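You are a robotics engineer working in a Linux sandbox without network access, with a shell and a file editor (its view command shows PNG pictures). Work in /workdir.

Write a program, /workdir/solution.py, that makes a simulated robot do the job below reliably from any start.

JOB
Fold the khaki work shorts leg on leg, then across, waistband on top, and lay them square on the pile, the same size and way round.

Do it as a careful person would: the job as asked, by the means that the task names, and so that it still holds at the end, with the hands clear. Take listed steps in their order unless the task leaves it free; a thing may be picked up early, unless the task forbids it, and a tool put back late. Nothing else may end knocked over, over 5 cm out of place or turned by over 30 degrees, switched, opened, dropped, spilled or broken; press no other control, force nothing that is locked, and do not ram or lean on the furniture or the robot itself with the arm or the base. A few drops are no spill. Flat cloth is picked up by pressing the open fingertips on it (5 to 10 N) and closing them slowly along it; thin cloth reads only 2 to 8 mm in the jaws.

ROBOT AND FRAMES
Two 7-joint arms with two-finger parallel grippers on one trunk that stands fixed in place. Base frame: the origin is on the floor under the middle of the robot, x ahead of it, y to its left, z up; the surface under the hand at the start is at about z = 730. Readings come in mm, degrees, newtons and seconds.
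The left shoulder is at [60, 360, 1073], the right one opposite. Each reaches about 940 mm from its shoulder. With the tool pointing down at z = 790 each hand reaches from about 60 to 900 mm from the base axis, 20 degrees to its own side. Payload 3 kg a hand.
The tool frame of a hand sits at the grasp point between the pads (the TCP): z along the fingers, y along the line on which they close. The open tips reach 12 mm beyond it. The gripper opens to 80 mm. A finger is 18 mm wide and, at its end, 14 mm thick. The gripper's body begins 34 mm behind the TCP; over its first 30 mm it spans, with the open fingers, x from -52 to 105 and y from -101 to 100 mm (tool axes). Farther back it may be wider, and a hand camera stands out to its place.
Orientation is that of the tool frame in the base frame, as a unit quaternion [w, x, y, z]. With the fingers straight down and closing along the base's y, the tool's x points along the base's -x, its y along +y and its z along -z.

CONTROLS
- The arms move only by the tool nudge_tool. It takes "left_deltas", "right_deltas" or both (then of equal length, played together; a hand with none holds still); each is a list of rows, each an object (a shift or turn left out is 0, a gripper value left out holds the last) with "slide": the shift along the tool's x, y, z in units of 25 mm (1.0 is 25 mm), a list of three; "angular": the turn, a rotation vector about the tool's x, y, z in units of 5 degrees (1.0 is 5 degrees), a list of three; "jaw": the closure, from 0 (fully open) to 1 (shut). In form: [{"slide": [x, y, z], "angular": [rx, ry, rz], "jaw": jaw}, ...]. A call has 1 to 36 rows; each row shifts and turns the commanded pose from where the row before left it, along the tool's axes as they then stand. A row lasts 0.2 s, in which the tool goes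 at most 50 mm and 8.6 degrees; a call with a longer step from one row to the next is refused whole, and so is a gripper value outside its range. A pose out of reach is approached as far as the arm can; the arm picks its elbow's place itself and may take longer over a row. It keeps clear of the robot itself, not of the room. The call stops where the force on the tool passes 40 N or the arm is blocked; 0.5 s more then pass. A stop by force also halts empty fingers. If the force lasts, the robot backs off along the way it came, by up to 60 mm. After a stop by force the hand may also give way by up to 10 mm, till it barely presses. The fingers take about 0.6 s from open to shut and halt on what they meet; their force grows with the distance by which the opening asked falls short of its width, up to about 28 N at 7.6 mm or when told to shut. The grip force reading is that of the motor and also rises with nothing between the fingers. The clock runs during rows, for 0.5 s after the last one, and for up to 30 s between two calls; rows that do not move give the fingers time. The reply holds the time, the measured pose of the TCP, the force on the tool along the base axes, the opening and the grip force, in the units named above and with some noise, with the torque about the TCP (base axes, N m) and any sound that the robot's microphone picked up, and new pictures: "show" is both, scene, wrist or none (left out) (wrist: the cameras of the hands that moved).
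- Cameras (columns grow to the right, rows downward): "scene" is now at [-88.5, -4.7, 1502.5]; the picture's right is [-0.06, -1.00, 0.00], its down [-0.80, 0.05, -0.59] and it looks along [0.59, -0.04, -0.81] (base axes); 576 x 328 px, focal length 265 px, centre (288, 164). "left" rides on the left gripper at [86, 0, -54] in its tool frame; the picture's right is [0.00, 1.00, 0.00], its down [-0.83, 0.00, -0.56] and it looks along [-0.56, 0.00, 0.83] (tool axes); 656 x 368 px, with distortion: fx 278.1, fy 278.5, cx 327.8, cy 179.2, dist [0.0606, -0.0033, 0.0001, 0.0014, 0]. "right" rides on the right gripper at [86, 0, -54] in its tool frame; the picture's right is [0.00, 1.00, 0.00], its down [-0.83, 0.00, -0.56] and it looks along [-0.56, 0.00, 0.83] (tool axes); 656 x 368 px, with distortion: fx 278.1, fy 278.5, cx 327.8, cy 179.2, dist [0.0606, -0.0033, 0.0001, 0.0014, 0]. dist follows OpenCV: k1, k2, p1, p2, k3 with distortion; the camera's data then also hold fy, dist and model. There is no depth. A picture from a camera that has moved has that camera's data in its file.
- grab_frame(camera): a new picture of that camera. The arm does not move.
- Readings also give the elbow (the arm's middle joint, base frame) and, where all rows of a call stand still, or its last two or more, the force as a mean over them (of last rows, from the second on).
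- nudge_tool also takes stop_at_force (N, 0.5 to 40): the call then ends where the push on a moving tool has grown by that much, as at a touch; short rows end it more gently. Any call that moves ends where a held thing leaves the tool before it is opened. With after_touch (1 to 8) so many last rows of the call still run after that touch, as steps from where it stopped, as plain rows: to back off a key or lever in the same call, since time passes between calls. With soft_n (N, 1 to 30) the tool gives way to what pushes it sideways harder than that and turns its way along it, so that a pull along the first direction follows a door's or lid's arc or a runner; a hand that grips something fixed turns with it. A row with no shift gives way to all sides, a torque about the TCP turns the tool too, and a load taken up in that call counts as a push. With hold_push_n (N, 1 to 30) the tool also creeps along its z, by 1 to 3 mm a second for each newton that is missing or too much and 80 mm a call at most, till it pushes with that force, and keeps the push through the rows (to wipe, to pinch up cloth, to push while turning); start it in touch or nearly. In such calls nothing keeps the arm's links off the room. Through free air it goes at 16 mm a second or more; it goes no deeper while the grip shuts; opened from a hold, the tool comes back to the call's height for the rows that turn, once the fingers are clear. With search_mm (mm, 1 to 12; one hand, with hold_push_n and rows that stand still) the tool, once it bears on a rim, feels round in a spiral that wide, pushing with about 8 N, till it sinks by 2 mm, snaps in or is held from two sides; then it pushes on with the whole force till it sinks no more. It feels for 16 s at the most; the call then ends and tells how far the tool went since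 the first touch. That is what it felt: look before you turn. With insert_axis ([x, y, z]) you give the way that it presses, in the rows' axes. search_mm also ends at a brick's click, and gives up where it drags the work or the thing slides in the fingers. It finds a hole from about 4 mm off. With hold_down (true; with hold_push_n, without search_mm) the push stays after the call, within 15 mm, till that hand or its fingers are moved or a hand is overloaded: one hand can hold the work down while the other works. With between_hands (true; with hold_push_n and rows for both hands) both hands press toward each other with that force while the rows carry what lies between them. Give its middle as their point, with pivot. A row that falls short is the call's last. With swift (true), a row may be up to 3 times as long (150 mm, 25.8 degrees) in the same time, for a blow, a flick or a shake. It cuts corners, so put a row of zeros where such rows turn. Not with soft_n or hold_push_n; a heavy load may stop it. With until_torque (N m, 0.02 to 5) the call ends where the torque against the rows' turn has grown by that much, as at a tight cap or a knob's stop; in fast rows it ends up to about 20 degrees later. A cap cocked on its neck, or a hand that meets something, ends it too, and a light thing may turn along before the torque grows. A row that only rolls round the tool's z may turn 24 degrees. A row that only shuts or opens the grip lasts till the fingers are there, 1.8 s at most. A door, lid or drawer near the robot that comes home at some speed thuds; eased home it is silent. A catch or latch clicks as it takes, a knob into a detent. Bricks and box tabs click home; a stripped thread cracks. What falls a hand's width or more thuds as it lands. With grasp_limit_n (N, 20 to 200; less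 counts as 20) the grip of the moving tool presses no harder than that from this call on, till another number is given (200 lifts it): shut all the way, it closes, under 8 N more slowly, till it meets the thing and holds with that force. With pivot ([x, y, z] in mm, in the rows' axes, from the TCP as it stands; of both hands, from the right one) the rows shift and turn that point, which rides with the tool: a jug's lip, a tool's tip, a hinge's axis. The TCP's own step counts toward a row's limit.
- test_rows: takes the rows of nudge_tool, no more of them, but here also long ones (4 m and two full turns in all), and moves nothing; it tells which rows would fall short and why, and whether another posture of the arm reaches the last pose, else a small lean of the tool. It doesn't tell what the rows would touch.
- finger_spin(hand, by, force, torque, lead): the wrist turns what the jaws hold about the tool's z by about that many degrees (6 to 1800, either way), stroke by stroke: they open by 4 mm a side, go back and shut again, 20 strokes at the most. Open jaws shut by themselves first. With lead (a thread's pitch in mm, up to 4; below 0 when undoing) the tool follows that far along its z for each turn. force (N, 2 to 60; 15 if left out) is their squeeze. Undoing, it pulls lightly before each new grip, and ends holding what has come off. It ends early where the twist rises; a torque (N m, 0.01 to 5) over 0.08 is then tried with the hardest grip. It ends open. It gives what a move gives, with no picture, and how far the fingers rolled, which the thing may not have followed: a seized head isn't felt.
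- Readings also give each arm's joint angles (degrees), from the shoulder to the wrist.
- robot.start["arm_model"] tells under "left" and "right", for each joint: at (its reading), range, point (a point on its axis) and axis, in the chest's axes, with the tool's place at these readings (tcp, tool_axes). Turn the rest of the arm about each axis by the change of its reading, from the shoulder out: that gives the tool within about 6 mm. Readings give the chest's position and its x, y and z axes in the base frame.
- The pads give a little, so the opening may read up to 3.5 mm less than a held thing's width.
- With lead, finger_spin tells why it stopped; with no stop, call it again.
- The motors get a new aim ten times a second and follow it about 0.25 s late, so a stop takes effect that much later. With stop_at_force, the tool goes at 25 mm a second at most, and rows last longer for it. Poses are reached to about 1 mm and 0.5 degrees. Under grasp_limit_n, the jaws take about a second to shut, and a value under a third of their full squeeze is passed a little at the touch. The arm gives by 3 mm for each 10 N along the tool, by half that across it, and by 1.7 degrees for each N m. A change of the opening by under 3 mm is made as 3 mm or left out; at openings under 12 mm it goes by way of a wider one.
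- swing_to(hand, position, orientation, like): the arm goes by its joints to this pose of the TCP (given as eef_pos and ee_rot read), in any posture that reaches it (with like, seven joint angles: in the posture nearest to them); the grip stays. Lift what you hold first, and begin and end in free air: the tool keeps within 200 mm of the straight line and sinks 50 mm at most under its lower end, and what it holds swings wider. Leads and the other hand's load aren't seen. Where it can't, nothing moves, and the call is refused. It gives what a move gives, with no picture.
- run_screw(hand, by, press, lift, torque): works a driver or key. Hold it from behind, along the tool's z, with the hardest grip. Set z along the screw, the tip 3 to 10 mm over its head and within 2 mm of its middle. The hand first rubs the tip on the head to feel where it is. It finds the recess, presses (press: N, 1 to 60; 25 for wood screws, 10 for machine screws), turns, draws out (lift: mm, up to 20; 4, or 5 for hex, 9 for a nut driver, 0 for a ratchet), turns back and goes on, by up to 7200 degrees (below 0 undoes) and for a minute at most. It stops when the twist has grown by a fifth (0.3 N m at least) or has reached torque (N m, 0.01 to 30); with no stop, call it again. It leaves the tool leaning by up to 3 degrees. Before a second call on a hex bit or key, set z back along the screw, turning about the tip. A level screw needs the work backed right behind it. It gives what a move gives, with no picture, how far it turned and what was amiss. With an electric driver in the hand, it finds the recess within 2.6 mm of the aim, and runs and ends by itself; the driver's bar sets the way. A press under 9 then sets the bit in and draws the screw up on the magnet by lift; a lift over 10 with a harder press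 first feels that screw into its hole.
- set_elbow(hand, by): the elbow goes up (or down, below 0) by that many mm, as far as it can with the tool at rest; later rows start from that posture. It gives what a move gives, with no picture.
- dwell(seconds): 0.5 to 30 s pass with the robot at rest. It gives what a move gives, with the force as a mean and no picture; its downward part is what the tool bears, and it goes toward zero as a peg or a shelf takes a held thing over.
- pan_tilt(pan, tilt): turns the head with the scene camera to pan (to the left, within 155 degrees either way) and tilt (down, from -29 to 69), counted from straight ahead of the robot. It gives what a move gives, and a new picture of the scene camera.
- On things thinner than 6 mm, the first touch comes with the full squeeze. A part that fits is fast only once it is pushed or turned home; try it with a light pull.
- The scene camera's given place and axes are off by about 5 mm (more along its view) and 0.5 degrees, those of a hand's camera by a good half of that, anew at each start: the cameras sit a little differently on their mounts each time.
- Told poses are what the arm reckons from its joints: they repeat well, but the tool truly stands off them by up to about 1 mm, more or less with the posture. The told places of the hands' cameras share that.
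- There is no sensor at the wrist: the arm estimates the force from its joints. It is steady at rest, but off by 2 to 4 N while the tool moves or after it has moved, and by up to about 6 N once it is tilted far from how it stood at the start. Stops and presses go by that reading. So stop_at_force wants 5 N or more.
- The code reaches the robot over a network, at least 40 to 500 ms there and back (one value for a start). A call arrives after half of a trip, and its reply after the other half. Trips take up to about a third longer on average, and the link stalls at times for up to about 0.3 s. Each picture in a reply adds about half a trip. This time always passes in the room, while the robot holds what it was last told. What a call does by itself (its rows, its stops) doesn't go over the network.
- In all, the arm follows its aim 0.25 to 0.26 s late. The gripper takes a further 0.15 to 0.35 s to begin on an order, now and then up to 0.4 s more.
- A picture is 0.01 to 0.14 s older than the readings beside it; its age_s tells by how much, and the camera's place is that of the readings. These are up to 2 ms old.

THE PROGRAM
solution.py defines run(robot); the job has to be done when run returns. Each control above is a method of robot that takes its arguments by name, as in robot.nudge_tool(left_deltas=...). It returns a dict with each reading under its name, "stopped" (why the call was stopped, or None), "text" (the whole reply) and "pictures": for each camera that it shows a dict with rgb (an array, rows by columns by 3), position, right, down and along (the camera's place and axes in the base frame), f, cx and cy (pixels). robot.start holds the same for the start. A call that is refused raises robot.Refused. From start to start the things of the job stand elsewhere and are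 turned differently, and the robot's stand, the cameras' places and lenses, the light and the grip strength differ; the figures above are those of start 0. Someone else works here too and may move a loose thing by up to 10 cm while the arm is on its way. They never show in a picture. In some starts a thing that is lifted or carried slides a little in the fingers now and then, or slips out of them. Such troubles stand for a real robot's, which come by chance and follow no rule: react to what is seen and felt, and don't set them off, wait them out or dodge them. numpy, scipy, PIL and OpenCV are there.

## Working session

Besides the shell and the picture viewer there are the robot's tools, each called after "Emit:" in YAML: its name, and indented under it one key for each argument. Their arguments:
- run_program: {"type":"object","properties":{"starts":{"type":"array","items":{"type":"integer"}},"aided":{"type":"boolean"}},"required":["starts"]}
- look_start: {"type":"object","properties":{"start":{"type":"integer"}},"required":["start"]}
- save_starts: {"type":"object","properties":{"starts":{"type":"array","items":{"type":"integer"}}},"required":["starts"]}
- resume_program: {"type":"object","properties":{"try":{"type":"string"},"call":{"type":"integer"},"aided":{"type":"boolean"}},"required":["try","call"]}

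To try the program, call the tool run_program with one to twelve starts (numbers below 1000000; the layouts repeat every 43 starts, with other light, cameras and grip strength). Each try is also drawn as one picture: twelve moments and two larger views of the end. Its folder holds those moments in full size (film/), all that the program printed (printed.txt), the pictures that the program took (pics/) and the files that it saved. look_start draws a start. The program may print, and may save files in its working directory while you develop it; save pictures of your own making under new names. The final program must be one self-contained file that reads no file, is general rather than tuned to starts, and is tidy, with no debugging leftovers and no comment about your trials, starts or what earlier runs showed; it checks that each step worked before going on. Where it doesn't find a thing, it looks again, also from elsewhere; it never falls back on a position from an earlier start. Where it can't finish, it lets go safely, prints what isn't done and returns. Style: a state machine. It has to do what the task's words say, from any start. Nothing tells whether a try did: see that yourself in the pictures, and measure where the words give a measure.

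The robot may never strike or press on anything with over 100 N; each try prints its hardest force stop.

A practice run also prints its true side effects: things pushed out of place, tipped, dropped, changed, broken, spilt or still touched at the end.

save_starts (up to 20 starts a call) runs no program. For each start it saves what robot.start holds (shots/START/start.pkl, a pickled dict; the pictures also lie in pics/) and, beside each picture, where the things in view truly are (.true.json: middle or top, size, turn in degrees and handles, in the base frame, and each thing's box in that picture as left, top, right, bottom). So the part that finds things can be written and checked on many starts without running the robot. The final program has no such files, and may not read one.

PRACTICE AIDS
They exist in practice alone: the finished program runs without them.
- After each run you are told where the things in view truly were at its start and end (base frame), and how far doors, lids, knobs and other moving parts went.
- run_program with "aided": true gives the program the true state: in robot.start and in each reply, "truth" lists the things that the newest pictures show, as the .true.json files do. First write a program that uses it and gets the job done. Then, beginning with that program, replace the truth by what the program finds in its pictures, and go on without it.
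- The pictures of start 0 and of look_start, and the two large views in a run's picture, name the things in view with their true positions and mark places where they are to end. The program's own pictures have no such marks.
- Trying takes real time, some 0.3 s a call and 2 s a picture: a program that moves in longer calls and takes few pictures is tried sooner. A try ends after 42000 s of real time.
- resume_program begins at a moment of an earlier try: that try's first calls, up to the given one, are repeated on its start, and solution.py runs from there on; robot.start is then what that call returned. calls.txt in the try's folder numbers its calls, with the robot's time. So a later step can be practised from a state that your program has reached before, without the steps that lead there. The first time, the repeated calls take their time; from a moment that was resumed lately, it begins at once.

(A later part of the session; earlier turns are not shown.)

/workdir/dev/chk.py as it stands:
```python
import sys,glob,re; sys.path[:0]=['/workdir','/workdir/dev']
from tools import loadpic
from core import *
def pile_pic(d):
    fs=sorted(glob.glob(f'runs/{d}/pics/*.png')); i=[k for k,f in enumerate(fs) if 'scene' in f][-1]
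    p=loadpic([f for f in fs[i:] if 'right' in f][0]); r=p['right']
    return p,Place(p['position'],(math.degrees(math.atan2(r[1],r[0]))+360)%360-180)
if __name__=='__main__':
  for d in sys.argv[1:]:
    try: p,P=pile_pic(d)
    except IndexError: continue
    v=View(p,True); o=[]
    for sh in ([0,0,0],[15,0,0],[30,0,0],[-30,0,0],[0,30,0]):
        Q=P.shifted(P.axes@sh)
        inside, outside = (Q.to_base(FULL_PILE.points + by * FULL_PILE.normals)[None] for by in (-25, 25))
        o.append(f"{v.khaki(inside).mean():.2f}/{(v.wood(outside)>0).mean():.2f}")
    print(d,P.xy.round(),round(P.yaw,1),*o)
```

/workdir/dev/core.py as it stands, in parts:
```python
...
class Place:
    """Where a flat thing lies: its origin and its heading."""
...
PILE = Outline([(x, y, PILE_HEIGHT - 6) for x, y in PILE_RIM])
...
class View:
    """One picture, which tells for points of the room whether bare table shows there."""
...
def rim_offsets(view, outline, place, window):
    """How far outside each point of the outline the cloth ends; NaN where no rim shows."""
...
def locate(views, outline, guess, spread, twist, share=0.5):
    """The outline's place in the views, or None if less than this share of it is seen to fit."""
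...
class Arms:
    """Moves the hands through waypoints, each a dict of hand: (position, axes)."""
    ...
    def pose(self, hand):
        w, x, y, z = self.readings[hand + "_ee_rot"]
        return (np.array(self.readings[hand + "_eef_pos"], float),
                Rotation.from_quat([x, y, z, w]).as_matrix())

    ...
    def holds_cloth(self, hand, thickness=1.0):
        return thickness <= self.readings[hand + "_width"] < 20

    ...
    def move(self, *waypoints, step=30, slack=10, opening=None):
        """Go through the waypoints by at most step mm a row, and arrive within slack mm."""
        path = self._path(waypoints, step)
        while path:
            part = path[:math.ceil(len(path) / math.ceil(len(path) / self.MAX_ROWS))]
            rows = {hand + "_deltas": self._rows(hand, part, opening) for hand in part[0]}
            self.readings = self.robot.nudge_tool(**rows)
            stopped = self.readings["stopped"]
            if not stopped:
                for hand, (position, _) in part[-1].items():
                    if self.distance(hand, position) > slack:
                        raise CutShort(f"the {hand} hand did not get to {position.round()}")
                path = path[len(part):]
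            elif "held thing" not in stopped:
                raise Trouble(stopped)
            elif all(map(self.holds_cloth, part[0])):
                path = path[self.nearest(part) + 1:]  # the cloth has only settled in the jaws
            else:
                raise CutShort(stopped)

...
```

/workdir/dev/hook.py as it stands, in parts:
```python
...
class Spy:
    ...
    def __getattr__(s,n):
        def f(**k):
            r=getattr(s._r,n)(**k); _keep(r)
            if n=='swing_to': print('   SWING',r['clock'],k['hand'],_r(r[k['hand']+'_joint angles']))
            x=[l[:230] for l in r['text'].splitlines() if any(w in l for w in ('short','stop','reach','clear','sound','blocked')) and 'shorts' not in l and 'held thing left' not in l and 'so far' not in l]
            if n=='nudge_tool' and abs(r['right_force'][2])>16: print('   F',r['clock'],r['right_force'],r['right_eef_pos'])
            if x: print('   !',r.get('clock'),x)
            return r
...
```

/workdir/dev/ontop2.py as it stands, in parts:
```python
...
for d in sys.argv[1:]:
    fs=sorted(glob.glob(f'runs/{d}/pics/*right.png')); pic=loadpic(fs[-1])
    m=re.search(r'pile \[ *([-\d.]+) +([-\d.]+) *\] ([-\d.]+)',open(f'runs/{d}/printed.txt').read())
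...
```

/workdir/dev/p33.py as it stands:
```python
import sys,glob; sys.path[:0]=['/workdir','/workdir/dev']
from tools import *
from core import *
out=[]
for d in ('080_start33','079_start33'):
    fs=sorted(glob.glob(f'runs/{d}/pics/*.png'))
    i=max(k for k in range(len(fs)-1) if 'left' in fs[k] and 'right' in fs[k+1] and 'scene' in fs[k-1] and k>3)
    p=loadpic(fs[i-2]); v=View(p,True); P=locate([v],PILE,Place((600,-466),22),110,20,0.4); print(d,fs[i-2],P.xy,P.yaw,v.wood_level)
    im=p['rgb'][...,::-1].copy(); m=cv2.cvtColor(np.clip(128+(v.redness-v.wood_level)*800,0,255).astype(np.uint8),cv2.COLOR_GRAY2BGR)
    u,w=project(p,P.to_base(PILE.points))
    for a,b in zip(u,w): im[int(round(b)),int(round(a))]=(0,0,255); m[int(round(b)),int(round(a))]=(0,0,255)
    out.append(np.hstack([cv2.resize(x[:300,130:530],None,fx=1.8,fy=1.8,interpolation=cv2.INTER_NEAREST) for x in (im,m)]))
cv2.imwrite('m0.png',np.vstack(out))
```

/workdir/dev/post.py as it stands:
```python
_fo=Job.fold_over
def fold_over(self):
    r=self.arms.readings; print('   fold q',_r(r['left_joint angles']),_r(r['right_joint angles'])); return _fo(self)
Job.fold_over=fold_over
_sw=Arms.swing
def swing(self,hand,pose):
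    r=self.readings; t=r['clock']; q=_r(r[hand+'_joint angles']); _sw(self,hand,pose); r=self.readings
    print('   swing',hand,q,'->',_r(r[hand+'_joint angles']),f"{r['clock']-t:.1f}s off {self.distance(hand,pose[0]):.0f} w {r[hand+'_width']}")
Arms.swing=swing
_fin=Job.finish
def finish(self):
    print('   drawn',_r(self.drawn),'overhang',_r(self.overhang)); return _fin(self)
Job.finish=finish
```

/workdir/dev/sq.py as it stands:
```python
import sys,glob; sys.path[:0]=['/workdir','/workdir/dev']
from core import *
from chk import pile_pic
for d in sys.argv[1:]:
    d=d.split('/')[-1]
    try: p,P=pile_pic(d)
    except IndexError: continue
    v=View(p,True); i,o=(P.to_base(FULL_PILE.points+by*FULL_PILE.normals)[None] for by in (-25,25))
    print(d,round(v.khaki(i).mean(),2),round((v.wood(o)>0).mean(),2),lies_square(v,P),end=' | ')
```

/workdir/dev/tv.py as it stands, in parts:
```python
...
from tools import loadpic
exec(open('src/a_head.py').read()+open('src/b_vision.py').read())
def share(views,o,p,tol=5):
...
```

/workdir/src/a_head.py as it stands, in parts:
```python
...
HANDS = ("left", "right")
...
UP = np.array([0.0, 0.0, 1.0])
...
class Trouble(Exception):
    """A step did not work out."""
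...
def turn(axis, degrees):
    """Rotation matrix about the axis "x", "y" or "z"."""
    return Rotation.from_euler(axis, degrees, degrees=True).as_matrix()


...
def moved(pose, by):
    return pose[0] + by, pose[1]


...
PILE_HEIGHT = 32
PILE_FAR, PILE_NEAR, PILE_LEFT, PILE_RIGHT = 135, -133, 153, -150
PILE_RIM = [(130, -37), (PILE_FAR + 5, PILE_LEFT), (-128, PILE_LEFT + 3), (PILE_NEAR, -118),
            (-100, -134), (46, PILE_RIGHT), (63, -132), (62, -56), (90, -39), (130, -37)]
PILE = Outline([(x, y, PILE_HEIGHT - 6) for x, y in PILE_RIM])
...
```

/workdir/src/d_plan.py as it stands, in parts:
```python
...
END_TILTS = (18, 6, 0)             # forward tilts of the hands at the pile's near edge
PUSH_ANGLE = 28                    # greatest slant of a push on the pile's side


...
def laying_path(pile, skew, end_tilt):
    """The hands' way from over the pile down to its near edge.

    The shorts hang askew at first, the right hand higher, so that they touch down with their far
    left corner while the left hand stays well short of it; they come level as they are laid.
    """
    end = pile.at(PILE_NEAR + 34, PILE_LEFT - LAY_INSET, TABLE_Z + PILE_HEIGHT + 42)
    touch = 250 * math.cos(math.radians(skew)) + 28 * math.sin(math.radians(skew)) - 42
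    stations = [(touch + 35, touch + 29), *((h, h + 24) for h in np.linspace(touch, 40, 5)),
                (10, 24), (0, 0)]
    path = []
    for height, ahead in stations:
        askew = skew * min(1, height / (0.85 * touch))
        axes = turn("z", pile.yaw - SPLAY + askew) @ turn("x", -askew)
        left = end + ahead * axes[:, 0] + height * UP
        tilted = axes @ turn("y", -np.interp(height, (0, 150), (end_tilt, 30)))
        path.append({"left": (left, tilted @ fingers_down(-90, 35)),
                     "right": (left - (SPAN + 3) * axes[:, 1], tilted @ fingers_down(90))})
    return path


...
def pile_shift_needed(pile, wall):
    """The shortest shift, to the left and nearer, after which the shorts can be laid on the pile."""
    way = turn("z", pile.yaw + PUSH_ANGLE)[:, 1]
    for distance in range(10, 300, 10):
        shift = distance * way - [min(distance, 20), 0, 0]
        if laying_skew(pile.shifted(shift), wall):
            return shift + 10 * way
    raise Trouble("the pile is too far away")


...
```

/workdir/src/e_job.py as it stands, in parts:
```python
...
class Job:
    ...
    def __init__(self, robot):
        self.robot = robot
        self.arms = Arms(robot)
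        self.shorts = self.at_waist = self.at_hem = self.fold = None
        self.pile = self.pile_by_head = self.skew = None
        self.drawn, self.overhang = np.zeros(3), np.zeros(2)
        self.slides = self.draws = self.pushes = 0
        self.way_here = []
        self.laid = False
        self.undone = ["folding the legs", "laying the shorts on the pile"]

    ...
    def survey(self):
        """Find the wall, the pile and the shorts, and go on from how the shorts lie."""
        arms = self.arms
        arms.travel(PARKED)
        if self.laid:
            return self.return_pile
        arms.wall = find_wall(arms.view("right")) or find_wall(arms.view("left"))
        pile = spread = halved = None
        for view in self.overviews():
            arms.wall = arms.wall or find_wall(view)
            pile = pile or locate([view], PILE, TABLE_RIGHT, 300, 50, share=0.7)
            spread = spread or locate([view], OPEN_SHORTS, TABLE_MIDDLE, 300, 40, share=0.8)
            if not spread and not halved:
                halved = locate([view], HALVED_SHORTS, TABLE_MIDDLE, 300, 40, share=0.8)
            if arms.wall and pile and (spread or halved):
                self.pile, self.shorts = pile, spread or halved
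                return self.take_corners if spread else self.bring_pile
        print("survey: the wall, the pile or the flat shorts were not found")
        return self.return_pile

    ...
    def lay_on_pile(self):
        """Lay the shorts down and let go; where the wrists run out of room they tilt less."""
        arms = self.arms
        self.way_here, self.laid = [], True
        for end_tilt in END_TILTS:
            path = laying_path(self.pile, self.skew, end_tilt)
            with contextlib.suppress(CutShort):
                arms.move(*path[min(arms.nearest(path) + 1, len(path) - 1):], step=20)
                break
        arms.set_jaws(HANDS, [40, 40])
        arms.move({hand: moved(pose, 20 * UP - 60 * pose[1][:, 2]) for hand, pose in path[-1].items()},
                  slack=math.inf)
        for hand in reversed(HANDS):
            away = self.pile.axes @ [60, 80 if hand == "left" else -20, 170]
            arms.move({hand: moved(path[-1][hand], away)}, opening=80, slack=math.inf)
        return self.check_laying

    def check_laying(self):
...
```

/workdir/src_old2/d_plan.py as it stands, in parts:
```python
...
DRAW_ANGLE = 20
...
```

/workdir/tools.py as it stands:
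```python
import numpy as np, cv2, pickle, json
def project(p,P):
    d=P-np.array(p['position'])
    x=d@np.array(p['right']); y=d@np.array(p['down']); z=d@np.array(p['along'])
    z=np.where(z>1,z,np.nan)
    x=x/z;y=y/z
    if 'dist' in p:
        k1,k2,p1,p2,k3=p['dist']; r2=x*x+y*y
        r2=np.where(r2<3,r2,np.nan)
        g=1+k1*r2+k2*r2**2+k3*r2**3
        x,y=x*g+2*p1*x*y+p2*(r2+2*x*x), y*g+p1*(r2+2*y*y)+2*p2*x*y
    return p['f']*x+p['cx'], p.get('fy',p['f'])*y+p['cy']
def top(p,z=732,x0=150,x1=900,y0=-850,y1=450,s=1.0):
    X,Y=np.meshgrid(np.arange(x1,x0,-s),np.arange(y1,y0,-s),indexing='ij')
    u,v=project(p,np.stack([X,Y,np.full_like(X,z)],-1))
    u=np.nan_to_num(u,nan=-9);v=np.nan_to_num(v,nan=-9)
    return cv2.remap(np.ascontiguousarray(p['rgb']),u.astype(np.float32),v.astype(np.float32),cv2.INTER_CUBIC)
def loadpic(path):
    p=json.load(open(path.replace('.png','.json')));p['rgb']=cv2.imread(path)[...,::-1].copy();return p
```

View /workdir/m0.png

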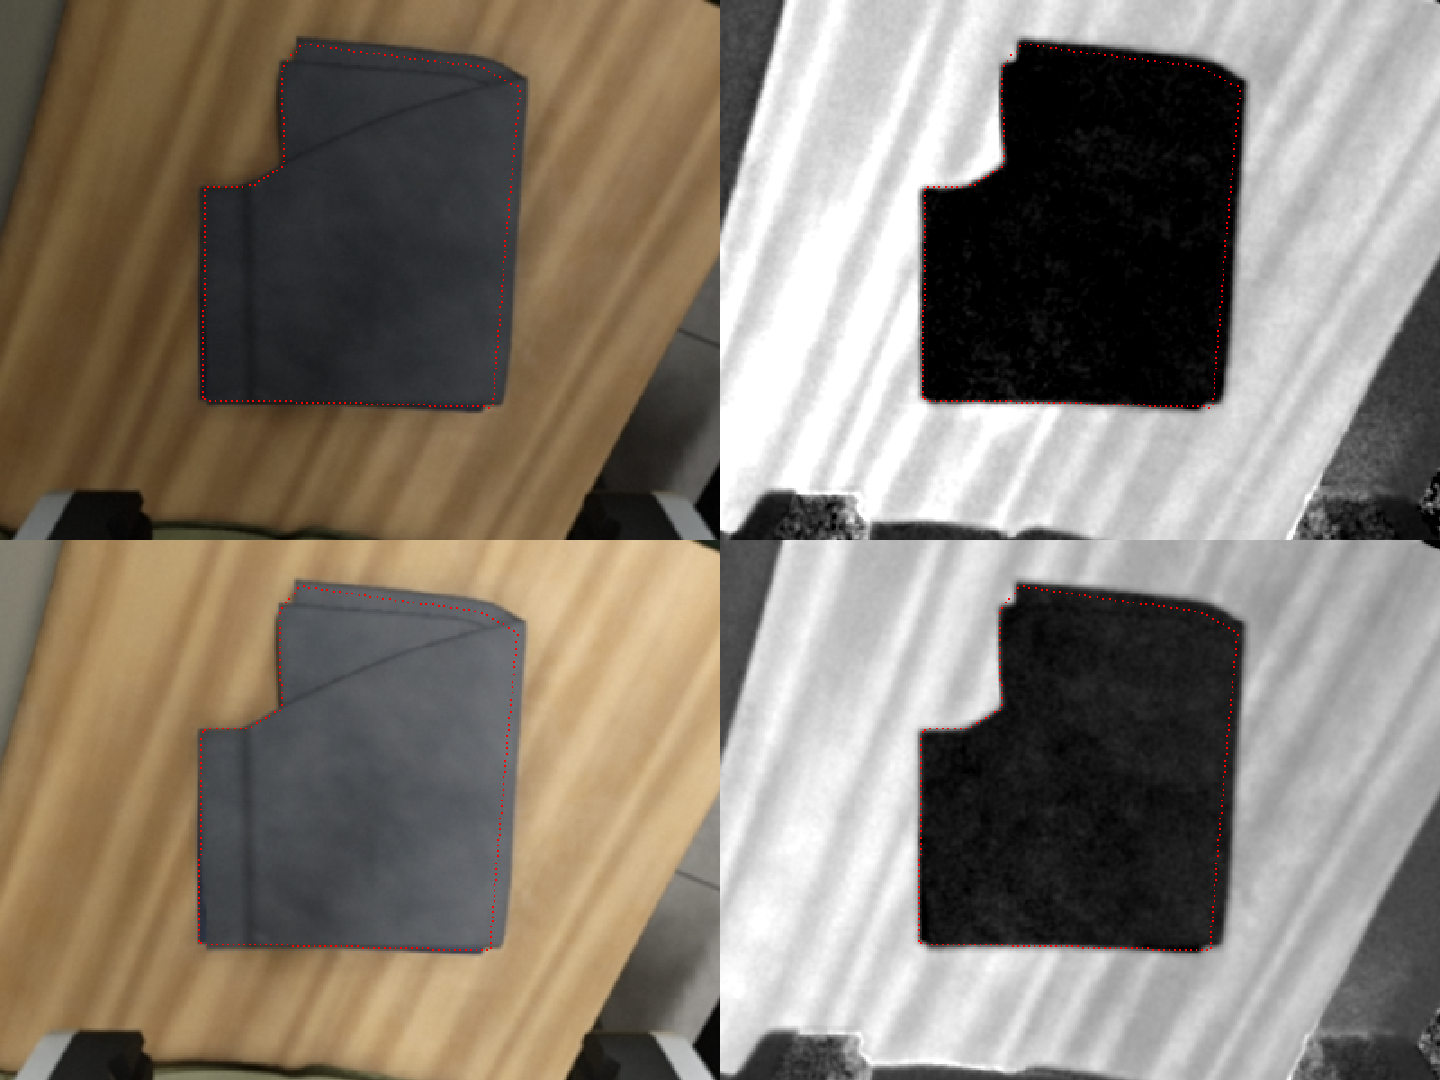

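```bash
cd /workdir; cat > dev/p33b.py <<'E'
import sys,glob; sys.path[:0]=['/workdir','/workdir/dev']
from tools import *
from core import *
from chk import pile_pic
N=PILE.normals
sides=dict(far=(N[:,0]>0.9)&(PILE.points[:,0]>100),left=N[:,1]>0.9,near=N[:,0]<-0.9,right=(N[:,1]<-0.9)&(PILE.points[:,1]<-100))
for d in sorted(glob.glob('runs/0[678]*')):
    d=d[5:]; fs=sorted(glob.glob(f'runs/{d}/pics/*.png'))
    try:
        i=max(k for k in range(len(fs)-1) if 'left' in fs[k] and 'right' in fs[k+1] and 'scene' in fs[k-1] and k>3); _,P0=pile_pic(d)
    except Exception: continue
    p=loadpic(fs[i-2]); v=View(p,True); o=rim_offsets(v,PILE,P0,14)
    m={k:np.nanmedian(o[s]) for k,s in sides.items()}
    print(d,P0.xy.round(),{k:float(x) for k,x in m.items()},'sum',m['far']+m['near'],m['left']+m['right'],'cam z',round(p['position'][2]),'f',p['f'],p['fy'],p['rgb'].shape[:2])
E
python3 dev/p33b.py
```

```text
063_start16 [ 546. -412.] {'far': 2.0, 'left': -4.0, 'near': 2.0, 'right': 1.0} sum 4.0 -3.0 cam z 1201 f 278.1 278.5 (368, 656)
063_start5 [ 562. -528.] {'far': 6.0, 'left': 1.0, 'near': 3.0, 'right': 1.0} sum 9.0 2.0 cam z 1202 f 278.1 278.5 (368, 656)
063_start9 [ 564. -493.] {'far': 3.0, 'left': 1.0, 'near': 5.0, 'right': 1.0} sum 8.0 2.0 cam z 1200 f 278.1 278.5 (368, 656)
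064_start20 [ 539. -523.] {'far': 4.0, 'left': -2.0, 'near': 2.0, 'right': 3.0} sum 6.0 1.0 cam z 1201 f 278.1 278.5 (368, 656)
064_start21 [ 558. -516.] {'far': 6.0, 'left': 2.0, 'near': 3.0, 'right': 2.0} sum 9.0 4.0 cam z 1202 f 278.1 278.5 (368, 656)
064_start22 [ 597. -516.] {'far': 5.5, 'left': -1.0, 'near': 3.0, 'right': 2.0} sum 8.5 1.0 cam z 1202 f 278.1 278.5 (368, 656)
064_start23 [ 563. -522.] {'far': 3.0, 'left': 0.0, 'near': 1.0, 'right': -2.0} sum 4.0 -2.0 cam z 1202 f 278.1 278.5 (368, 656)
064_start24 [ 574. -514.] {'far': 4.0, 'left': 0.0, 'near': 4.0, 'right': 1.0} sum 8.0 1.0 cam z 1201 f 278.1 278.5 (368, 656)
064_start25 [ 620. -393.] {'far': 4.0, 'left': -1.0, 'near': 3.0, 'right': 0.0} sum 7.0 -1.0 cam z 1201 f 278.1 278.5 (368, 656)
073_start26 [ 490. -566.] {'far': 4.0, 'left': 0.0, 'near': 1.0, 'right': 1.0} sum 5.0 1.0 cam z 1202 f 278.1 278.5 (368, 656)
073_start27 [ 542. -519.] {'far': 4.0, 'left': 3.0, 'near': 4.0, 'right': 0.0} sum 8.0 3.0 cam z 1201 f 278.1 278.5 (368, 656)
073_start28 [ 477. -517.] {'far': 9.0, 'left': 3.0, 'near': 3.0, 'right': 3.0} sum 12.0 6.0 cam z 1200 f 278.1 278.5 (368, 656)
073_start29 [ 515. -564.] {'far': 3.0, 'left': -2.0, 'near': 4.0, 'right': 3.0} sum 7.0 1.0 cam z 1200 f 278.1 278.5 (368, 656)
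073_start30 [ 508. -453.] {'far': 2.0, 'left': 0.0, 'near': 2.0, 'right': -2.0} sum 4.0 -2.0 cam z 1200 f 278.1 278.5 (368, 656)
073_start31 [ 508. -514.] {'far': 3.0, 'left': -1.0, 'near': 2.0, 'right': 0.0} sum 5.0 -1.0 cam z 1201 f 278.1 278.5 (368, 656)
074_start32 [ 519. -516.] {'far': 6.0, 'left': -1.0, 'near': 0.0, 'right': 1.0} sum 6.0 0.0 cam z 1200 f 278.1 278.5 (368, 656)
074_start34 [ 528. -550.] {'far': 6.0, 'left': 1.0, 'near': 3.0, 'right': 0.0} sum 9.0 1.0 cam z 1201 f 278.1 278.5 (368, 656)
074_start35 [ 504. -519.] {'far': 4.0, 'left': -1.0, 'near': 2.0, 'right': 1.0} sum 6.0 0.0 cam z 1201 f 278.1 278.5 (368, 656)
074_start36 [ 532. -544.] {'far': 8.0, 'left': 1.0, 'near': 2.0, 'right': 2.0} sum 10.0 3.0 cam z 1200 f 278.1 278.5 (368, 656)
074_start37 [ 511. -552.] {'far': 5.0, 'left': 0.5, 'near': 3.0, 'right': 1.0} sum 8.0 1.5 cam z 1202 f 278.1 278.5 (368, 656)
075_start33 [ 597. -473.] {'far': 12.0, 'left': 4.0, 'near': 1.0, 'right': 3.0} sum 13.0 7.0 cam z 1200 f 278.1 278.5 (368, 656)
079_start33 [ 605. -467.] {'far': 1.0, 'left': 3.0, 'near': 11.0, 'right': 7.0} sum 12.0 10.0 cam z 1200 f 278.1 278.5 (368, 656)
080_start23 [ 560. -514.] {'far': 3.0, 'left': -1.0, 'near': 1.0, 'right': -1.0} sum 4.0 -2.0 cam z 1201 f 278.1 278.5 (368, 656)
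080_start33 [ 597. -474.] {'far': 14.0, 'left': 5.0, 'near': 0.0, 'right': 1.0} sum 14.0 6.0 cam z 1202 f 278.1 278.5 (368, 656)
080_start34 [ 515. -546.] {'far': 6.0, 'left': 1.0, 'near': 3.0, 'right': 0.0} sum 9.0 1.0 cam z 1200 f 278.1 278.5 (368, 656)
```

```bash
cd /workdir; python3 - <<'E'
def sub(p,a,b):
    s=open(p).read(); assert s.count(a)==1,(p,a,s.count(a)); open(p,'w').write(s.replace(a,b))
sub('src/a_head.py','''= 135, -133, 153, -150
PILE_RIM = [(130, -37), (PILE_FAR + 5, PILE_LEFT), (-128, PILE_LEFT + 3), (PILE_NEAR, -118),
            (-100, -134), (46, PILE_RIGHT), (63, -132), (62, -56), (90, -39), (130, -37)]''',
'''= 139, -136, 153, -150
PILE_RIM = [(134, -37), (PILE_FAR + 5, PILE_LEFT), (-131, PILE_LEFT + 3), (PILE_NEAR, -118),
            (-103, -135), (48, PILE_RIGHT), (65, -132), (64, -56), (92, -39), (134, -37)]''')
sub('src/d_plan.py','PILE_NEAR + 34,','PILE_NEAR + 37,')
sub('src/d_plan.py','''PUSH_ANGLE = 28                    # greatest slant of a push on the pile's side
''','''DRAW_ANGLE = 18                    # slant on which the pile is drawn nearer
PUSH_ANGLE = 28                    # greatest slant of a push on the pile's side
''')
sub('src/d_plan.py','''    """The shortest shift, to the left and nearer, after which the shorts can be laid on the pile."""
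    way = turn("z", pile.yaw + PUSH_ANGLE)[:, 1]
    for distance in range(10, 300, 10):
        shift = distance * way - [min(distance, 20), 0, 0]
''','''    """A short shift, to the left and nearer, after which the shorts can be laid on the pile.

    It keeps to the slant as far as it can, since a push on the pile's side undoes only that.
    """
    way = turn("z", pile.yaw + DRAW_ANGLE)[:, 1]
    choices = [(distance, nearer) for distance in range(0, 300, 10) for nearer in (0, 10, 20, 30)]
    for distance, nearer in sorted(choices, key=lambda choice: choice[0] + 4 * choice[1]):
        shift = distance * way - [nearer, 0, 0]
''')
sub('src/e_job.py','''        """Lay the shorts down and let go; where the wrists run out of room they tilt less."""''',
'''        """Lay the shorts down; where the wrists run out of room they tilt less."""''')
sub('src/e_job.py','''        arms.set_jaws(HANDS, [40, 40])
        arms.move({hand: moved(pose, 20 * UP - 60 * pose[1][:, 2]) for hand, pose in path[-1].items()},
                  slack=math.inf)
        for hand in reversed(HANDS):
            away = self.pile.axes @ [60, 80 if hand == "left" else -20, 170]
            arms.move({hand: moved(path[-1][hand], away)}, opening=80, slack=math.inf)
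        return self.check_laying
''','''        self.near_edge = path[-1]
        return self.release_fold

    def release_fold(self):
        """Open the hands and draw them back. A hand that then still feels cloth sets it down again."""
        arms, holding = self.arms, self.near_edge
        for opening in (40, 80, 80):
            arms.set_jaws(holding, [opening] * 2)
            arms.move({hand: moved(pose, 20 * UP - 60 * pose[1][:, 2]) for hand, pose in holding.items()},
                      slack=math.inf)
            arms.set_jaws(holding, [0, 0])
            holding = {hand: pose for hand, pose in holding.items() if arms.holds_cloth(hand)}
            if not holding:
                break
            arms.move(holding, step=15, slack=math.inf)
        else:
            raise Trouble("the cloth clings to a hand")
        for hand in reversed(HANDS):
            away = self.pile.axes @ [60, 80 if hand == "left" else -20, 170]
            arms.move({hand: moved(self.near_edge[hand], away)}, opening=80, slack=math.inf)
        return self.check_laying
''')
sub('src/e_job.py','self.pile = self.pile_by_head = self.skew = None','self.pile = self.pile_by_head = self.skew = self.near_edge = None')
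sub('src/e_job.py','''        if self.laid:
            return self.return_pile
''','''        if self.laid:
            return self.return_pile if self.pushes else self.check_laying
''')
E
cat >> dev/post.py <<'E'
_sj=Arms.set_jaws
def set_jaws(self,hands,openings,**k):
    _sj(self,hands,openings,**k); r=self.readings
    if list(openings)==[0,0] and r['right_eef_pos'][2]>840 and len(hands)==2: print('   feel',r['left_width'],r['right_width'])
Arms.set_jaws=set_jaws
E
sed -i "s/^_sw=Arms.swing/_sw=Arms.swing; QUIET=1/; s/^    print('   swing',hand/    if abs(r[hand+'_joint angles'][2])>30 or self.distance(hand,pose[0])>5: print('   swing',hand/" dev/post.py; sed -i "s/if n=='swing_to': print/if 0: print/" dev/hook.py
dev/build.sh dev/hook.py dev/post.py; python3 dev/p33b.py | cut -c1-110 | tail -12; python3 dev/sq.py runs/073* runs/074* runs/075* runs/079* runs/080*; python3 dev/p33.py
```

```text
073_start30 [ 508. -453.] {'far': -2.0, 'left': 0.0, 'near': -1.0, 'right': -2.5} sum -3.0 -2.5 cam z 1200 f 2
073_start31 [ 508. -514.] {'far': -1.0, 'left': -1.0, 'near': -1.0, 'right': -1.0} sum -2.0 -2.0 cam z 1201 f 
074_start32 [ 519. -516.] {'far': 2.0, 'left': -1.0, 'near': -3.0, 'right': 0.0} sum -1.0 -1.0 cam z 1200 f 27
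074_start34 [ 528. -550.] {'far': 2.0, 'left': 1.0, 'near': 0.0, 'right': -1.0} sum 2.0 0.0 cam z 1201 f 278.1
074_start35 [ 504. -519.] {'far': 0.0, 'left': -1.0, 'near': -1.0, 'right': 1.0} sum -1.0 0.0 cam z 1201 f 278
074_start36 [ 532. -544.] {'far': 4.0, 'left': 1.0, 'near': -1.0, 'right': 1.0} sum 3.0 2.0 cam z 1200 f 278.1
074_start37 [ 511. -552.] {'far': 1.0, 'left': 0.0, 'near': 0.0, 'right': 1.0} sum 1.0 1.0 cam z 1202 f 278.1 
075_start33 [ 597. -473.] {'far': 8.0, 'left': 4.0, 'near': -2.0, 'right': 3.0} sum 6.0 7.0 cam z 1200 f 278.1
079_start33 [ 605. -467.] {'far': -3.0, 'left': 3.0, 'near': 8.0, 'right': 6.0} sum 5.0 9.0 cam z 1200 f 278.1
080_start23 [ 560. -514.] {'far': -1.0, 'left': -1.0, 'near': -2.0, 'right': -2.0} sum -3.0 -3.0 cam z 1201 f 
080_start33 [ 597. -474.] {'far': 10.0, 'left': 5.0, 'near': -3.0, 'right': 1.0} sum 7.0 6.0 cam z 1202 f 278.
080_start34 [ 515. -546.] {'far': 2.0, 'left': 1.0, 'near': 0.0, 'right': -1.0} sum 2.0 0.0 cam z 1200 f 278.1
073_start26 0.98 1.0 True | 073_start27 0.98 1.0 True | 073_start28 0.99 1.0 True | 073_start29 0.99 1.0 True | 073_start30 0.99 1.0 True | 073_start31 0.99 1.0 True | 074_start32 0.98 1.0 True | 074_start33 0.19 0.14 False | 074_start34 0.99 1.0 True | 074_start35 0.99 1.0 True | 074_start36 1.0 1.0 True | 074_start37 0.99 1.0 True | 075_start33 0.99 0.99 True | 079_start33 0.0 1.0 False | 080_start23 0.98 1.0 True | 080_start33 1.0 1.0 True | 080_start34 0.99 1.0 True | 080_start33 runs/080_start33/pics/053_right.png [ 600.84234053 -469.48935922] 22.77272011524844 0.11119795
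079_start33 runs/079_start33/pics/104_right.png [ 600.3339871  -469.42396355] 22.723145364249493 0.09190202
```

Emit:
run_program:
  starts: [34,17,3,8,31,33]
  aided: true

```text
start 34: the program ran to its end; ended at 175 s after 77 calls; force stops 0; side effects: none; picture: runs/083_start34/film.png
truly, at the start (base frame, mm): khaki work shorts middle [583.0, -80.0, 733.0], its own corners (two of the hem, then the upper outer ends) [[329.0, 224.0, 737.0], [362.0, -409.0, 736.0], [835.0, -265.0, 737.0], [813.0, 127.0, 741.0]], the middle of its top edge [825.0, -67.0, 732.0], 100% lying open; folded grey shorts middle [599.0, -671.0, 754.0], turned -94.0 degrees; folded blue shorts middle [590.0, -667.0, 738.0], turned -97.0 degrees
truly, at the end (base frame, mm): khaki work shorts middle [573.0, -647.0, 773.0], its own corners (two of the hem, then the upper outer ends) [[544.0, -773.0, 763.0], [608.0, -799.0, 763.0], [696.0, -757.0, 767.0], [697.0, -747.0, 782.0]], the middle of its top edge [765.0, -576.0, 774.0], 31% lying open; folded grey shorts middle [584.0, -671.0, 754.0], turned -110.0 degrees; folded blue shorts middle [589.0, -658.0, 738.0], turned -113.0 degrees
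take_corners 37.8 w 3.0 2.9 f 26.2 6.9
   drag [  0. 210.]
   fold q (-2, 49, 2, 99, -9, 18, 11) (76, 74, -7, 51, -7, 37, 37)
   RIGHT_HEM (811, 180) 7.6 sh 1.00 err (2, -1) moved (18, -13)
   HALVED_SHORTS (809, 174) 7.2 sh 0.97 TRUE yaw 6.2 at (812, 169) wl-wr (1, 12, 17) hl-hr (7, 14, 13) neck (3, -4, 738) top 761
   shut 8.7 13.7 f 17.0 26.5
take_across 125.0 w 8.1 12.0 f 15.8 21.6
   wall 896.0 pile [ 553. -485.] -15.4 skew 30 drawn (-42, 185)
   feel 0.0 0.0
   FULL_PILE (546, -486) -15.6 sh 0.76 err (-10, 0) -0.6
   q (-93, -46, 76, 118, 21, 73, -101)
RESULT 153.4 a -133..138 n -124..152 size 276x271 top 803 C [(-133, -124, 768), (75, -119, 770), (138, 152, 774), (-122, 146, 790)] hl,hr,wr,wl [(-3, -108, 763), (66, -112, 763), (136, -42, 767), (132, -33, 782)] neck (138, 152, 774)
   FULL_PILE (574, -670) -20.5 sh 0.77 err (-10, 1) -0.5
   drawn (-14, 1, 0) overhang (-7, -1)
Done.

start 17: the program ran to its end; ended at 128 s after 73 calls; force stops 1, the hardest at 40 N; side effects: none; picture: runs/083_start17/film.png
truly, at the start (base frame, mm): khaki work shorts middle [533.0, 20.0, 733.0], its own corners (two of the hem, then the upper outer ends) [[279.0, 324.0, 737.0], [312.0, -309.0, 736.0], [785.0, -165.0, 737.0], [763.0, 227.0, 741.0]], the middle of its top edge [775.0, 33.0, 732.0], 100% lying open; folded grey shorts middle [588.0, -574.0, 754.0], turned -112.0 degrees; folded blue shorts middle [594.0, -559.0, 738.0], turned -115.0 degrees
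truly, at the end (base frame, mm): khaki work shorts middle [562.0, -190.0, 735.0], its own corners (two of the hem, then the upper outer ends) [[355.0, -439.0, 740.0], [340.0, -283.0, 732.0], [797.0, -101.0, 734.0], [802.0, -302.0, 744.0]], the middle of its top edge [792.0, -116.0, 735.0], 66% lying open; folded grey shorts middle [591.0, -574.0, 754.0], turned -108.0 degrees; folded blue shorts middle [594.0, -561.0, 738.0], turned -111.0 degrees
take_corners 31.2 w 4.0 2.5 f 20.5 20.5
   drag [ 0. 25.]
   fold q (10, 45, -2, 108, -8, 13, 18) (67, 62, 6, 66, -3, 57, 29)
   RIGHT_HEM (771, 97) 8.2 sh 0.91 err (2, -3) moved (30, -14)
   ! 75.1 ['stopped in row 1 (right hand): the force on the tool passed its limit at 40 N (the readings are from after the stop); the commanded pose is now the measured one']
draw_pile: stopped in row 1 (right hand): the force on the tool passed its limit at 40 N (the readings are from after the stop); the commanded pose is now the measured one
   OPEN_SHORTS NONE
   HALVED_SHORTS (774, 96) 6.9 sh 0.97 TRUE yaw 7.6 at (772, 95) wl-wr (-5, -9, 18) hl-hr (5, 3, 11) neck (-1, -19, 753) top 758
draw_pile: the pile does not come within reach
   drawn (3, 0, 0) overhang (0, 0)
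Not done: folding the legs; laying the shorts on the pile

start 3: the program ran to its end; ended at 164 s after 77 calls; force stops 0; side effects: none; picture: runs/083_start3/film.png
truly, at the start (base frame, mm): khaki work shorts middle [533.0, -80.0, 733.0], its own corners (two of the hem, then the upper outer ends) [[279.0, 224.0, 737.0], [312.0, -409.0, 736.0], [785.0, -265.0, 737.0], [763.0, 127.0, 741.0]], the middle of its top edge [775.0, -67.0, 732.0], 100% lying open; folded grey shorts middle [584.0, -673.0, 754.0], turned -93.0 degrees; folded blue shorts middle [575.0, -669.0, 738.0], turned -96.0 degrees
truly, at the end (base frame, mm): khaki work shorts middle [577.0, -649.0, 773.0], its own corners (two of the hem, then the upper outer ends) [[610.0, -784.0, 763.0], [637.0, -820.0, 768.0], [735.0, -689.0, 765.0], [731.0, -698.0, 781.0]], the middle of its top edge [725.0, -504.0, 777.0], 31% lying open; folded grey shorts middle [595.0, -667.0, 754.0], turned -89.0 degrees; folded blue shorts middle [587.0, -672.0, 738.0], turned -92.0 degrees
take_corners 33.1 w 3.1 2.9 f 30.1 30.5
   drag [  0. 125.]
   fold q (10, 44, -2, 108, -8, 13, 19) (68, 63, 5, 66, -2, 57, 29)
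   RIGHT_HEM (761, 107) 9.6 sh 0.88 err (2, -1) moved (30, -15)
   HALVED_SHORTS (767, 85) 6.8 sh 0.98 TRUE yaw 7.8 at (763, 92) wl-wr (1, -6, 15) hl-hr (7, 7, 15) neck (4, -12, 743) top 762
   shut 7.4 11.5 f 24.4 21.0
take_across 116.5 w 7.4 8.5 f 24.3 24.5
   wall 850.0 pile [ 559.6 -530.9] -1.9 skew 25 drawn (-23, 140)
   feel 0.0 0.2
   FULL_PILE (555, -533) -0.9 sh 0.88 err (-7, -1) 1.1
   q (-19, -8, 13, 123, -26, 65, -83)
RESULT 143.3 a -127..140 n -153..162 size 315x267 top 801 C [(-124, 143, 788), (-127, -130, 775), (40, -153, 768), (132, 162, 777)] hl,hr,wr,wl [(14, -117, 763), (40, -153, 768), (140, -23, 765), (135, -32, 781)] neck (132, 162, 777)
   FULL_PILE (588, -669) 1.9 sh 0.90 err (-7, -2) 0.9
   drawn (10, 5, 0) overhang (-5, -2)
Done.

start 8: the program ran to its end; ended at 202 s after 85 calls; force stops 0; side effects: none; picture: runs/083_start8/film.png
truly, at the start (base frame, mm): khaki work shorts middle [533.0, 70.0, 733.0], its own corners (two of the hem, then the upper outer ends) [[279.0, 374.0, 737.0], [312.0, -259.0, 736.0], [785.0, -115.0, 737.0], [763.0, 277.0, 741.0]], the middle of its top edge [775.0, 83.0, 732.0], 100% lying open; folded grey shorts middle [592.0, -495.0, 754.0], turned -111.0 degrees; folded blue shorts middle [597.0, -481.0, 738.0], turned -114.0 degrees
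truly, at the end (base frame, mm): khaki work shorts middle [556.0, -471.0, 771.0], its own corners (two of the hem, then the upper outer ends) [[528.0, -637.0, 764.0], [565.0, -659.0, 766.0], [690.0, -580.0, 765.0], [683.0, -572.0, 781.0]], the middle of its top edge [754.0, -399.0, 778.0], 33% lying open; folded grey shorts middle [570.0, -494.0, 754.0], turned -111.0 degrees; folded blue shorts middle [576.0, -480.0, 738.0], turned -114.0 degrees
take_corners 47.0 w 6.2 3.4 f 8.8 5.8
   drag [0. 0.]
   fold q (9, 44, -3, 110, -4, 11, 14) (70, 70, 4, 53, -1, 63, 30)
   RIGHT_HEM (767, 117) 5.5 sh 0.86 err (0, 2) moved (17, 0)
   HALVED_SHORTS (762, 113) 5.6 sh 0.99 TRUE yaw 5.5 at (765, 113) wl-wr (3, 9, 16) hl-hr (9, 18, 12) neck (1, -6, 738) top 756
   shut 10.8 10.8 f 20.0 19.1
take_across 153.7 w 8.2 9.1 f 14.3 15.7
   wall 848.0 pile [ 567.1 -441.8] -17.9 skew 25 drawn (-21, 52)
   feel 0.0 0.0
   FULL_PILE (561, -445) -17.0 sh 0.74 err (-10, -3) 0.0
   q (39, -1, -34, 113, -24, 79, -61)
RESULT 183.2 a -145..144 n -156..153 size 309x289 top 795 C [(-145, -132, 778), (54, -156, 766), (139, 153, 778), (-125, 150, 775)] hl,hr,wr,wl [(11, -149, 764), (54, -156, 766), (144, -39, 765), (133, -32, 781)] neck (139, 153, 778)
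   FULL_PILE (559, -496) -20.6 sh 0.71 err (-11, -2) 0.4
   drawn (-23, 1, 0) overhang (-6, -3)
Done.

start 31: the program ran to its end; ended at 162 s after 80 calls; force stops 0; side effects: none; picture: runs/083_start31/film.png
truly, at the start (base frame, mm): khaki work shorts middle [533.0, 20.0, 733.0], its own corners (two of the hem, then the upper outer ends) [[279.0, 324.0, 737.0], [312.0, -309.0, 736.0], [785.0, -165.0, 737.0], [764.0, 227.0, 741.0]], the middle of its top edge [775.0, 33.0, 732.0], 100% lying open; folded grey shorts middle [518.0, -537.0, 754.0], turned -108.0 degrees; folded blue shorts middle [521.0, -525.0, 738.0], turned -110.0 degrees
truly, at the end (base frame, mm): khaki work shorts middle [511.0, -518.0, 773.0], its own corners (two of the hem, then the upper outer ends) [[502.0, -662.0, 767.0], [529.0, -710.0, 760.0], [649.0, -611.0, 768.0], [652.0, -599.0, 783.0]], the middle of its top edge [697.0, -422.0, 769.0], 32% lying open; folded grey shorts middle [527.0, -538.0, 754.0], turned -106.0 degrees; folded blue shorts middle [528.0, -527.0, 738.0], turned -109.0 degrees
take_corners 39.3 w 4.2 3.0 f 4.7 4.5
   drag [ 0. 20.]
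   fold q (9, 44, -1, 109, -10, 12, 21) (69, 62, 4, 68, 0, 56, 29)
   RIGHT_HEM (767, 93) 7.2 sh 0.84 err (2, 4) moved (24, -7)
   HALVED_SHORTS (766, 90) 7.3 sh 0.97 TRUE yaw 6.7 at (766, 85) wl-wr (8, 14, 16) hl-hr (15, 14, 8) neck (2, -6, 734) top 763
   shut 8.0 9.0 f 20.4 20.1
take_across 112.0 w 7.7 8.6 f 19.0 19.8
   wall 848.0 pile [ 520.8 -497.2] -19.2 skew 30 drawn (4, 39)
   feel 0.0 0.0
   ! 137.0 ['right hand out of reach, approached as far as the arm can: row 1 (row 1: joint 5, 6 at its end (1 is at the shoulder); short by 11.0 mm and 2.0 degrees)']
   ! 142.8 ['right hand out of reach, approached as far as the arm can: row 1 (row 1: joint 5, 6 at its end (1 is at the shoulder); short by 37.0 mm and 5.0 degrees)']
   FULL_PILE (514, -497) -18.1 sh 0.88 err (-9, 2) 0.9
   q (-12, -8, 10, 122, -23, 75, -65)
RESULT 146.9 a -136..138 n -163..159 size 322x274 top 800 C [(-136, -119, 793), (51, -163, 760), (131, 159, 779), (-121, 152, 785)] hl,hr,wr,wl [(13, -126, 767), (51, -163, 760), (138, -35, 768), (138, -22, 783)] neck (131, 159, 769)
   FULL_PILE (517, -537) -15.5 sh 0.88 err (-10, 1) 0.5
   drawn (8, 0, 0) overhang (-7, 0)
Done.

start 33: the program ran to its end; ended at 138 s after 65 calls; force stops 0; side effects: none; picture: runs/083_start33/film.png
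truly, at the start (base frame, mm): khaki work shorts middle [593.0, 178.0, 733.0], its own corners (two of the hem, then the upper outer ends) [[358.0, 497.0, 736.0], [353.0, -137.0, 736.0], [833.0, -22.0, 737.0], [836.0, 371.0, 741.0]], the middle of its top edge [835.0, 176.0, 732.0], 100% lying open; folded grey shorts middle [605.0, -466.0, 754.0], turned -67.0 degrees; folded blue shorts middle [590.0, -454.0, 738.0], turned -70.0 degrees
truly, at the end (base frame, mm): khaki work shorts middle [581.0, -466.0, 771.0], its own corners (two of the hem, then the upper outer ends) [[675.0, -600.0, 762.0], [711.0, -601.0, 775.0], [741.0, -440.0, 765.0], [738.0, -454.0, 778.0]], the middle of its top edge [663.0, -279.0, 783.0], 32% lying open; folded grey shorts middle [605.0, -466.0, 754.0], turned -67.0 degrees; folded blue shorts middle [590.0, -454.0, 738.0], turned -70.0 degrees
   ! 11.3 ['right hand out of reach, approached as far as the arm can: row 10 (row 10: the arm is stretched; short by 41.0 mm and 0.0 degrees)']
take_corners 11.3 w 80.0 80.0 f 0.1 0.0
take_corners 61.3 w 3.2 2.4 f 22.7 24.1
   drag [-10.  20.]
   fold q (7, 52, -3, 94, 4, 20, 0) (75, 74, -9, 51, -6, 38, 41)
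   RIGHT_HEM (818, 137) 4.2 sh 1.00 err (-2, -6) moved (41, -20)
   HALVED_SHORTS (820, 124) 2.3 sh 0.98 TRUE yaw 2.3 at (823, 125) wl-wr (-4, -4, 15) hl-hr (9, 1, 16) neck (0, -14, 752) top 759
   shut 9.1 11.2 f 22.9 21.0
take_across 107.4 w 8.2 9.1 f 24.1 24.9
   wall 896.0 pile [ 600.6 -469.8] 22.8 skew 15 drawn (0, 0)
   feel 0.0 0.0
   FULL_PILE (597, -477) 22.4 sh 0.61 err (-8, -11) -0.6
   q (-31, -13, 29, 128, -20, 54, -104)
RESULT 132.4 a -141..135 n -166..155 size 321x276 top 797 C [(-128, 135, 785), (-141, -139, 780), (45, -166, 775), (127, 155, 774)] hl,hr,wr,wl [(12, -151, 762), (45, -166, 775), (135, -29, 765), (127, -41, 778)] neck (126, 149, 783)
   drawn (0, 0, 0) overhang (-4, -7)
Done.
```

View /workdir/runs/083_start17/film.png

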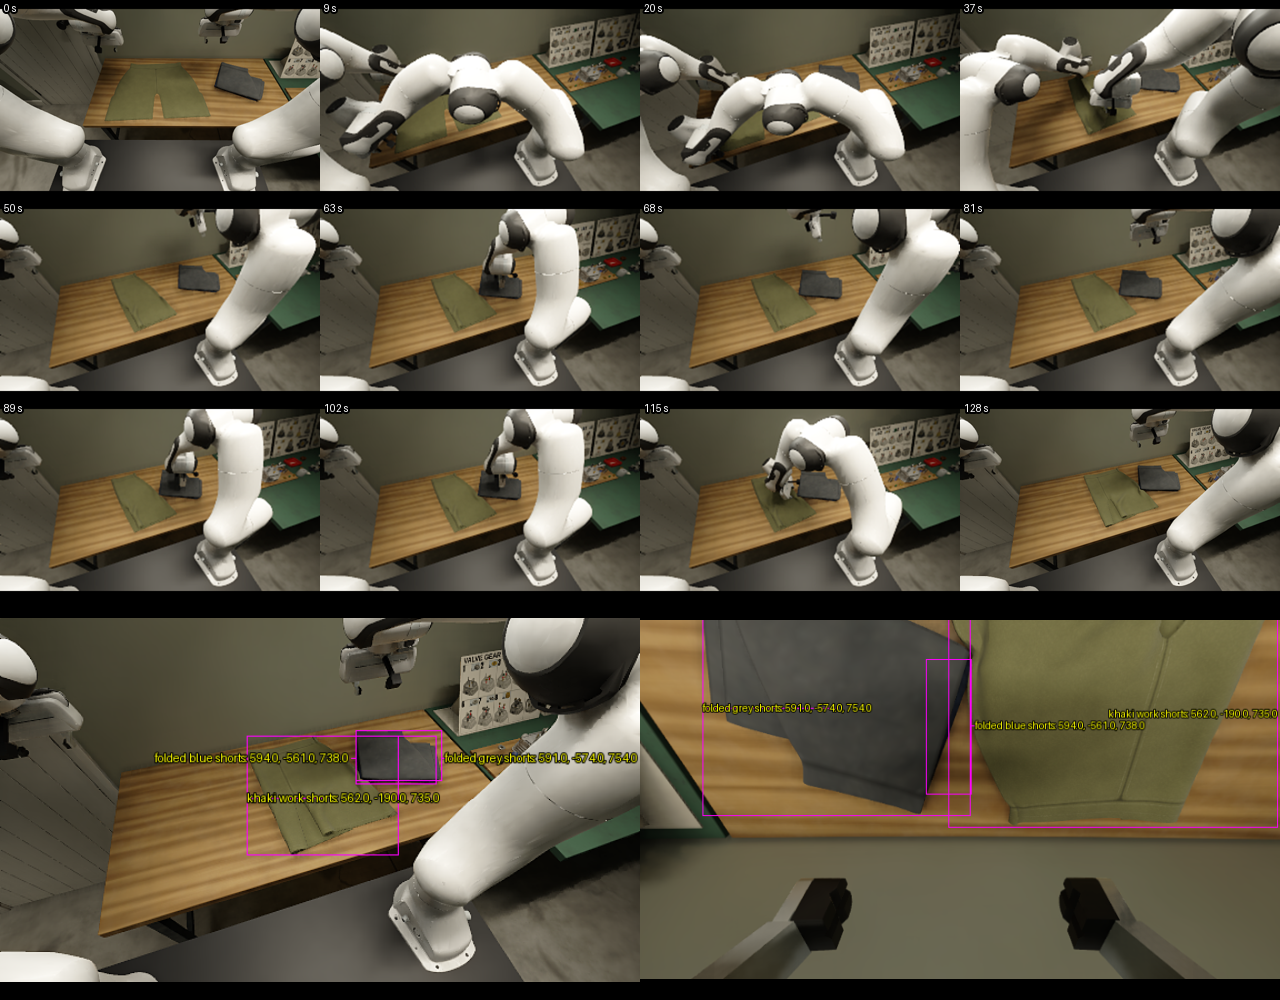

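```bash
cd /workdir; sed -n 26,75p runs/083_start17/calls.txt | sed 's/nudge_tool/n/' | tr '\n' ';'; cat > dev/p17.py <<'E'
import sys,glob; sys.path[:0]=['/workdir','/workdir/dev']
from tools import *
from core import *
d=sys.argv[1]; ims=[]
for f in sorted(glob.glob(f'runs/{d}/pics/*right.png'))[4:]:
    p=loadpic(f); P=locate([View(p,True)],PILE,Place(p['position'],-20),110,20,0.6); print(f[-14:],np.round(p['position']),P and (P.xy.round(),round(P.yaw,1)))
    im=cv2.imread(f); cv2.putText(im,f[-13:],(3,14),0,0.5,(0,255,255),1); ims.append(cv2.resize(im,None,fx=.6,fy=.6))
while len(ims)%4: ims.append(ims[0]*0)
cv2.imwrite('m0.png',np.vstack([np.hstack(ims[i:i+4]) for i in range(0,len(ims),4)]))
E
python3 dev/p17.py 083_start17
```

```text
26 43.4 s n;27 45.8 s n;28 49.6 s n;29 49.7 s grab_frame;30 53.0 s n;31 56.0 s n;32 56.8 s n;33 63.0 s n;34 64.1 s n;35 66.9 s n;36 67.0 s grab_frame;37 67.9 s n;38 68.0 s grab_frame;39 71.1 s n;40 74.1 s n;41 75.1 s n;42 76.9 s n;43 78.5 s n;44 81.3 s n;45 81.4 s grab_frame;46 82.6 s pan_tilt;47 86.0 s n;48 86.1 s grab_frame;49 89.2 s n;50 92.2 s n;51 93.0 s n;52 94.2 s n;53 95.4 s n;54 97.6 s n;55 97.7 s grab_frame;56 98.6 s n;57 98.7 s grab_frame;58 101.8 s n;59 104.8 s n;60 105.6 s n;61 106.8 s n;62 108.0 s n;63 110.0 s n;64 110.1 s grab_frame;65 111.0 s n;66 111.1 s grab_frame;67 113.4 s n;68 115.0 s n;69 120.8 s n;70 122.6 s n;71 124.8 s n;72 124.9 s grab_frame;73 127.8 s n;/036_right.png [ 586. -562. 1201.] (array([ 590., -574.]), -22.2)
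/045_right.png [ 573. -424. 1201.] (array([ 576., -419.]), -22.5)
/047_right.png [ 577. -419. 1202.] (array([ 576., -419.]), -22.6)
/057_right.png [ 475. -400. 1135.] (array([ 571., -420.]), -21.7)
/060_right.png [ 570. -407. 1201.] (array([ 576., -419.]), -22.6)
/069_right.png [ 568. -407. 1202.] (array([ 570., -411.]), -22.7)
/071_right.png [ 571. -412. 1200.] (array([ 570., -411.]), -22.7)
/080_right.png [ 562. -402. 1201.] (array([ 564., -404.]), -23.6)
/082_right.png [ 566. -404. 1202.] (array([ 564., -404.]), -23.7)
/090_right.png [ 578. -575. 1202.] (array([ 593., -574.]), -18.3)
```

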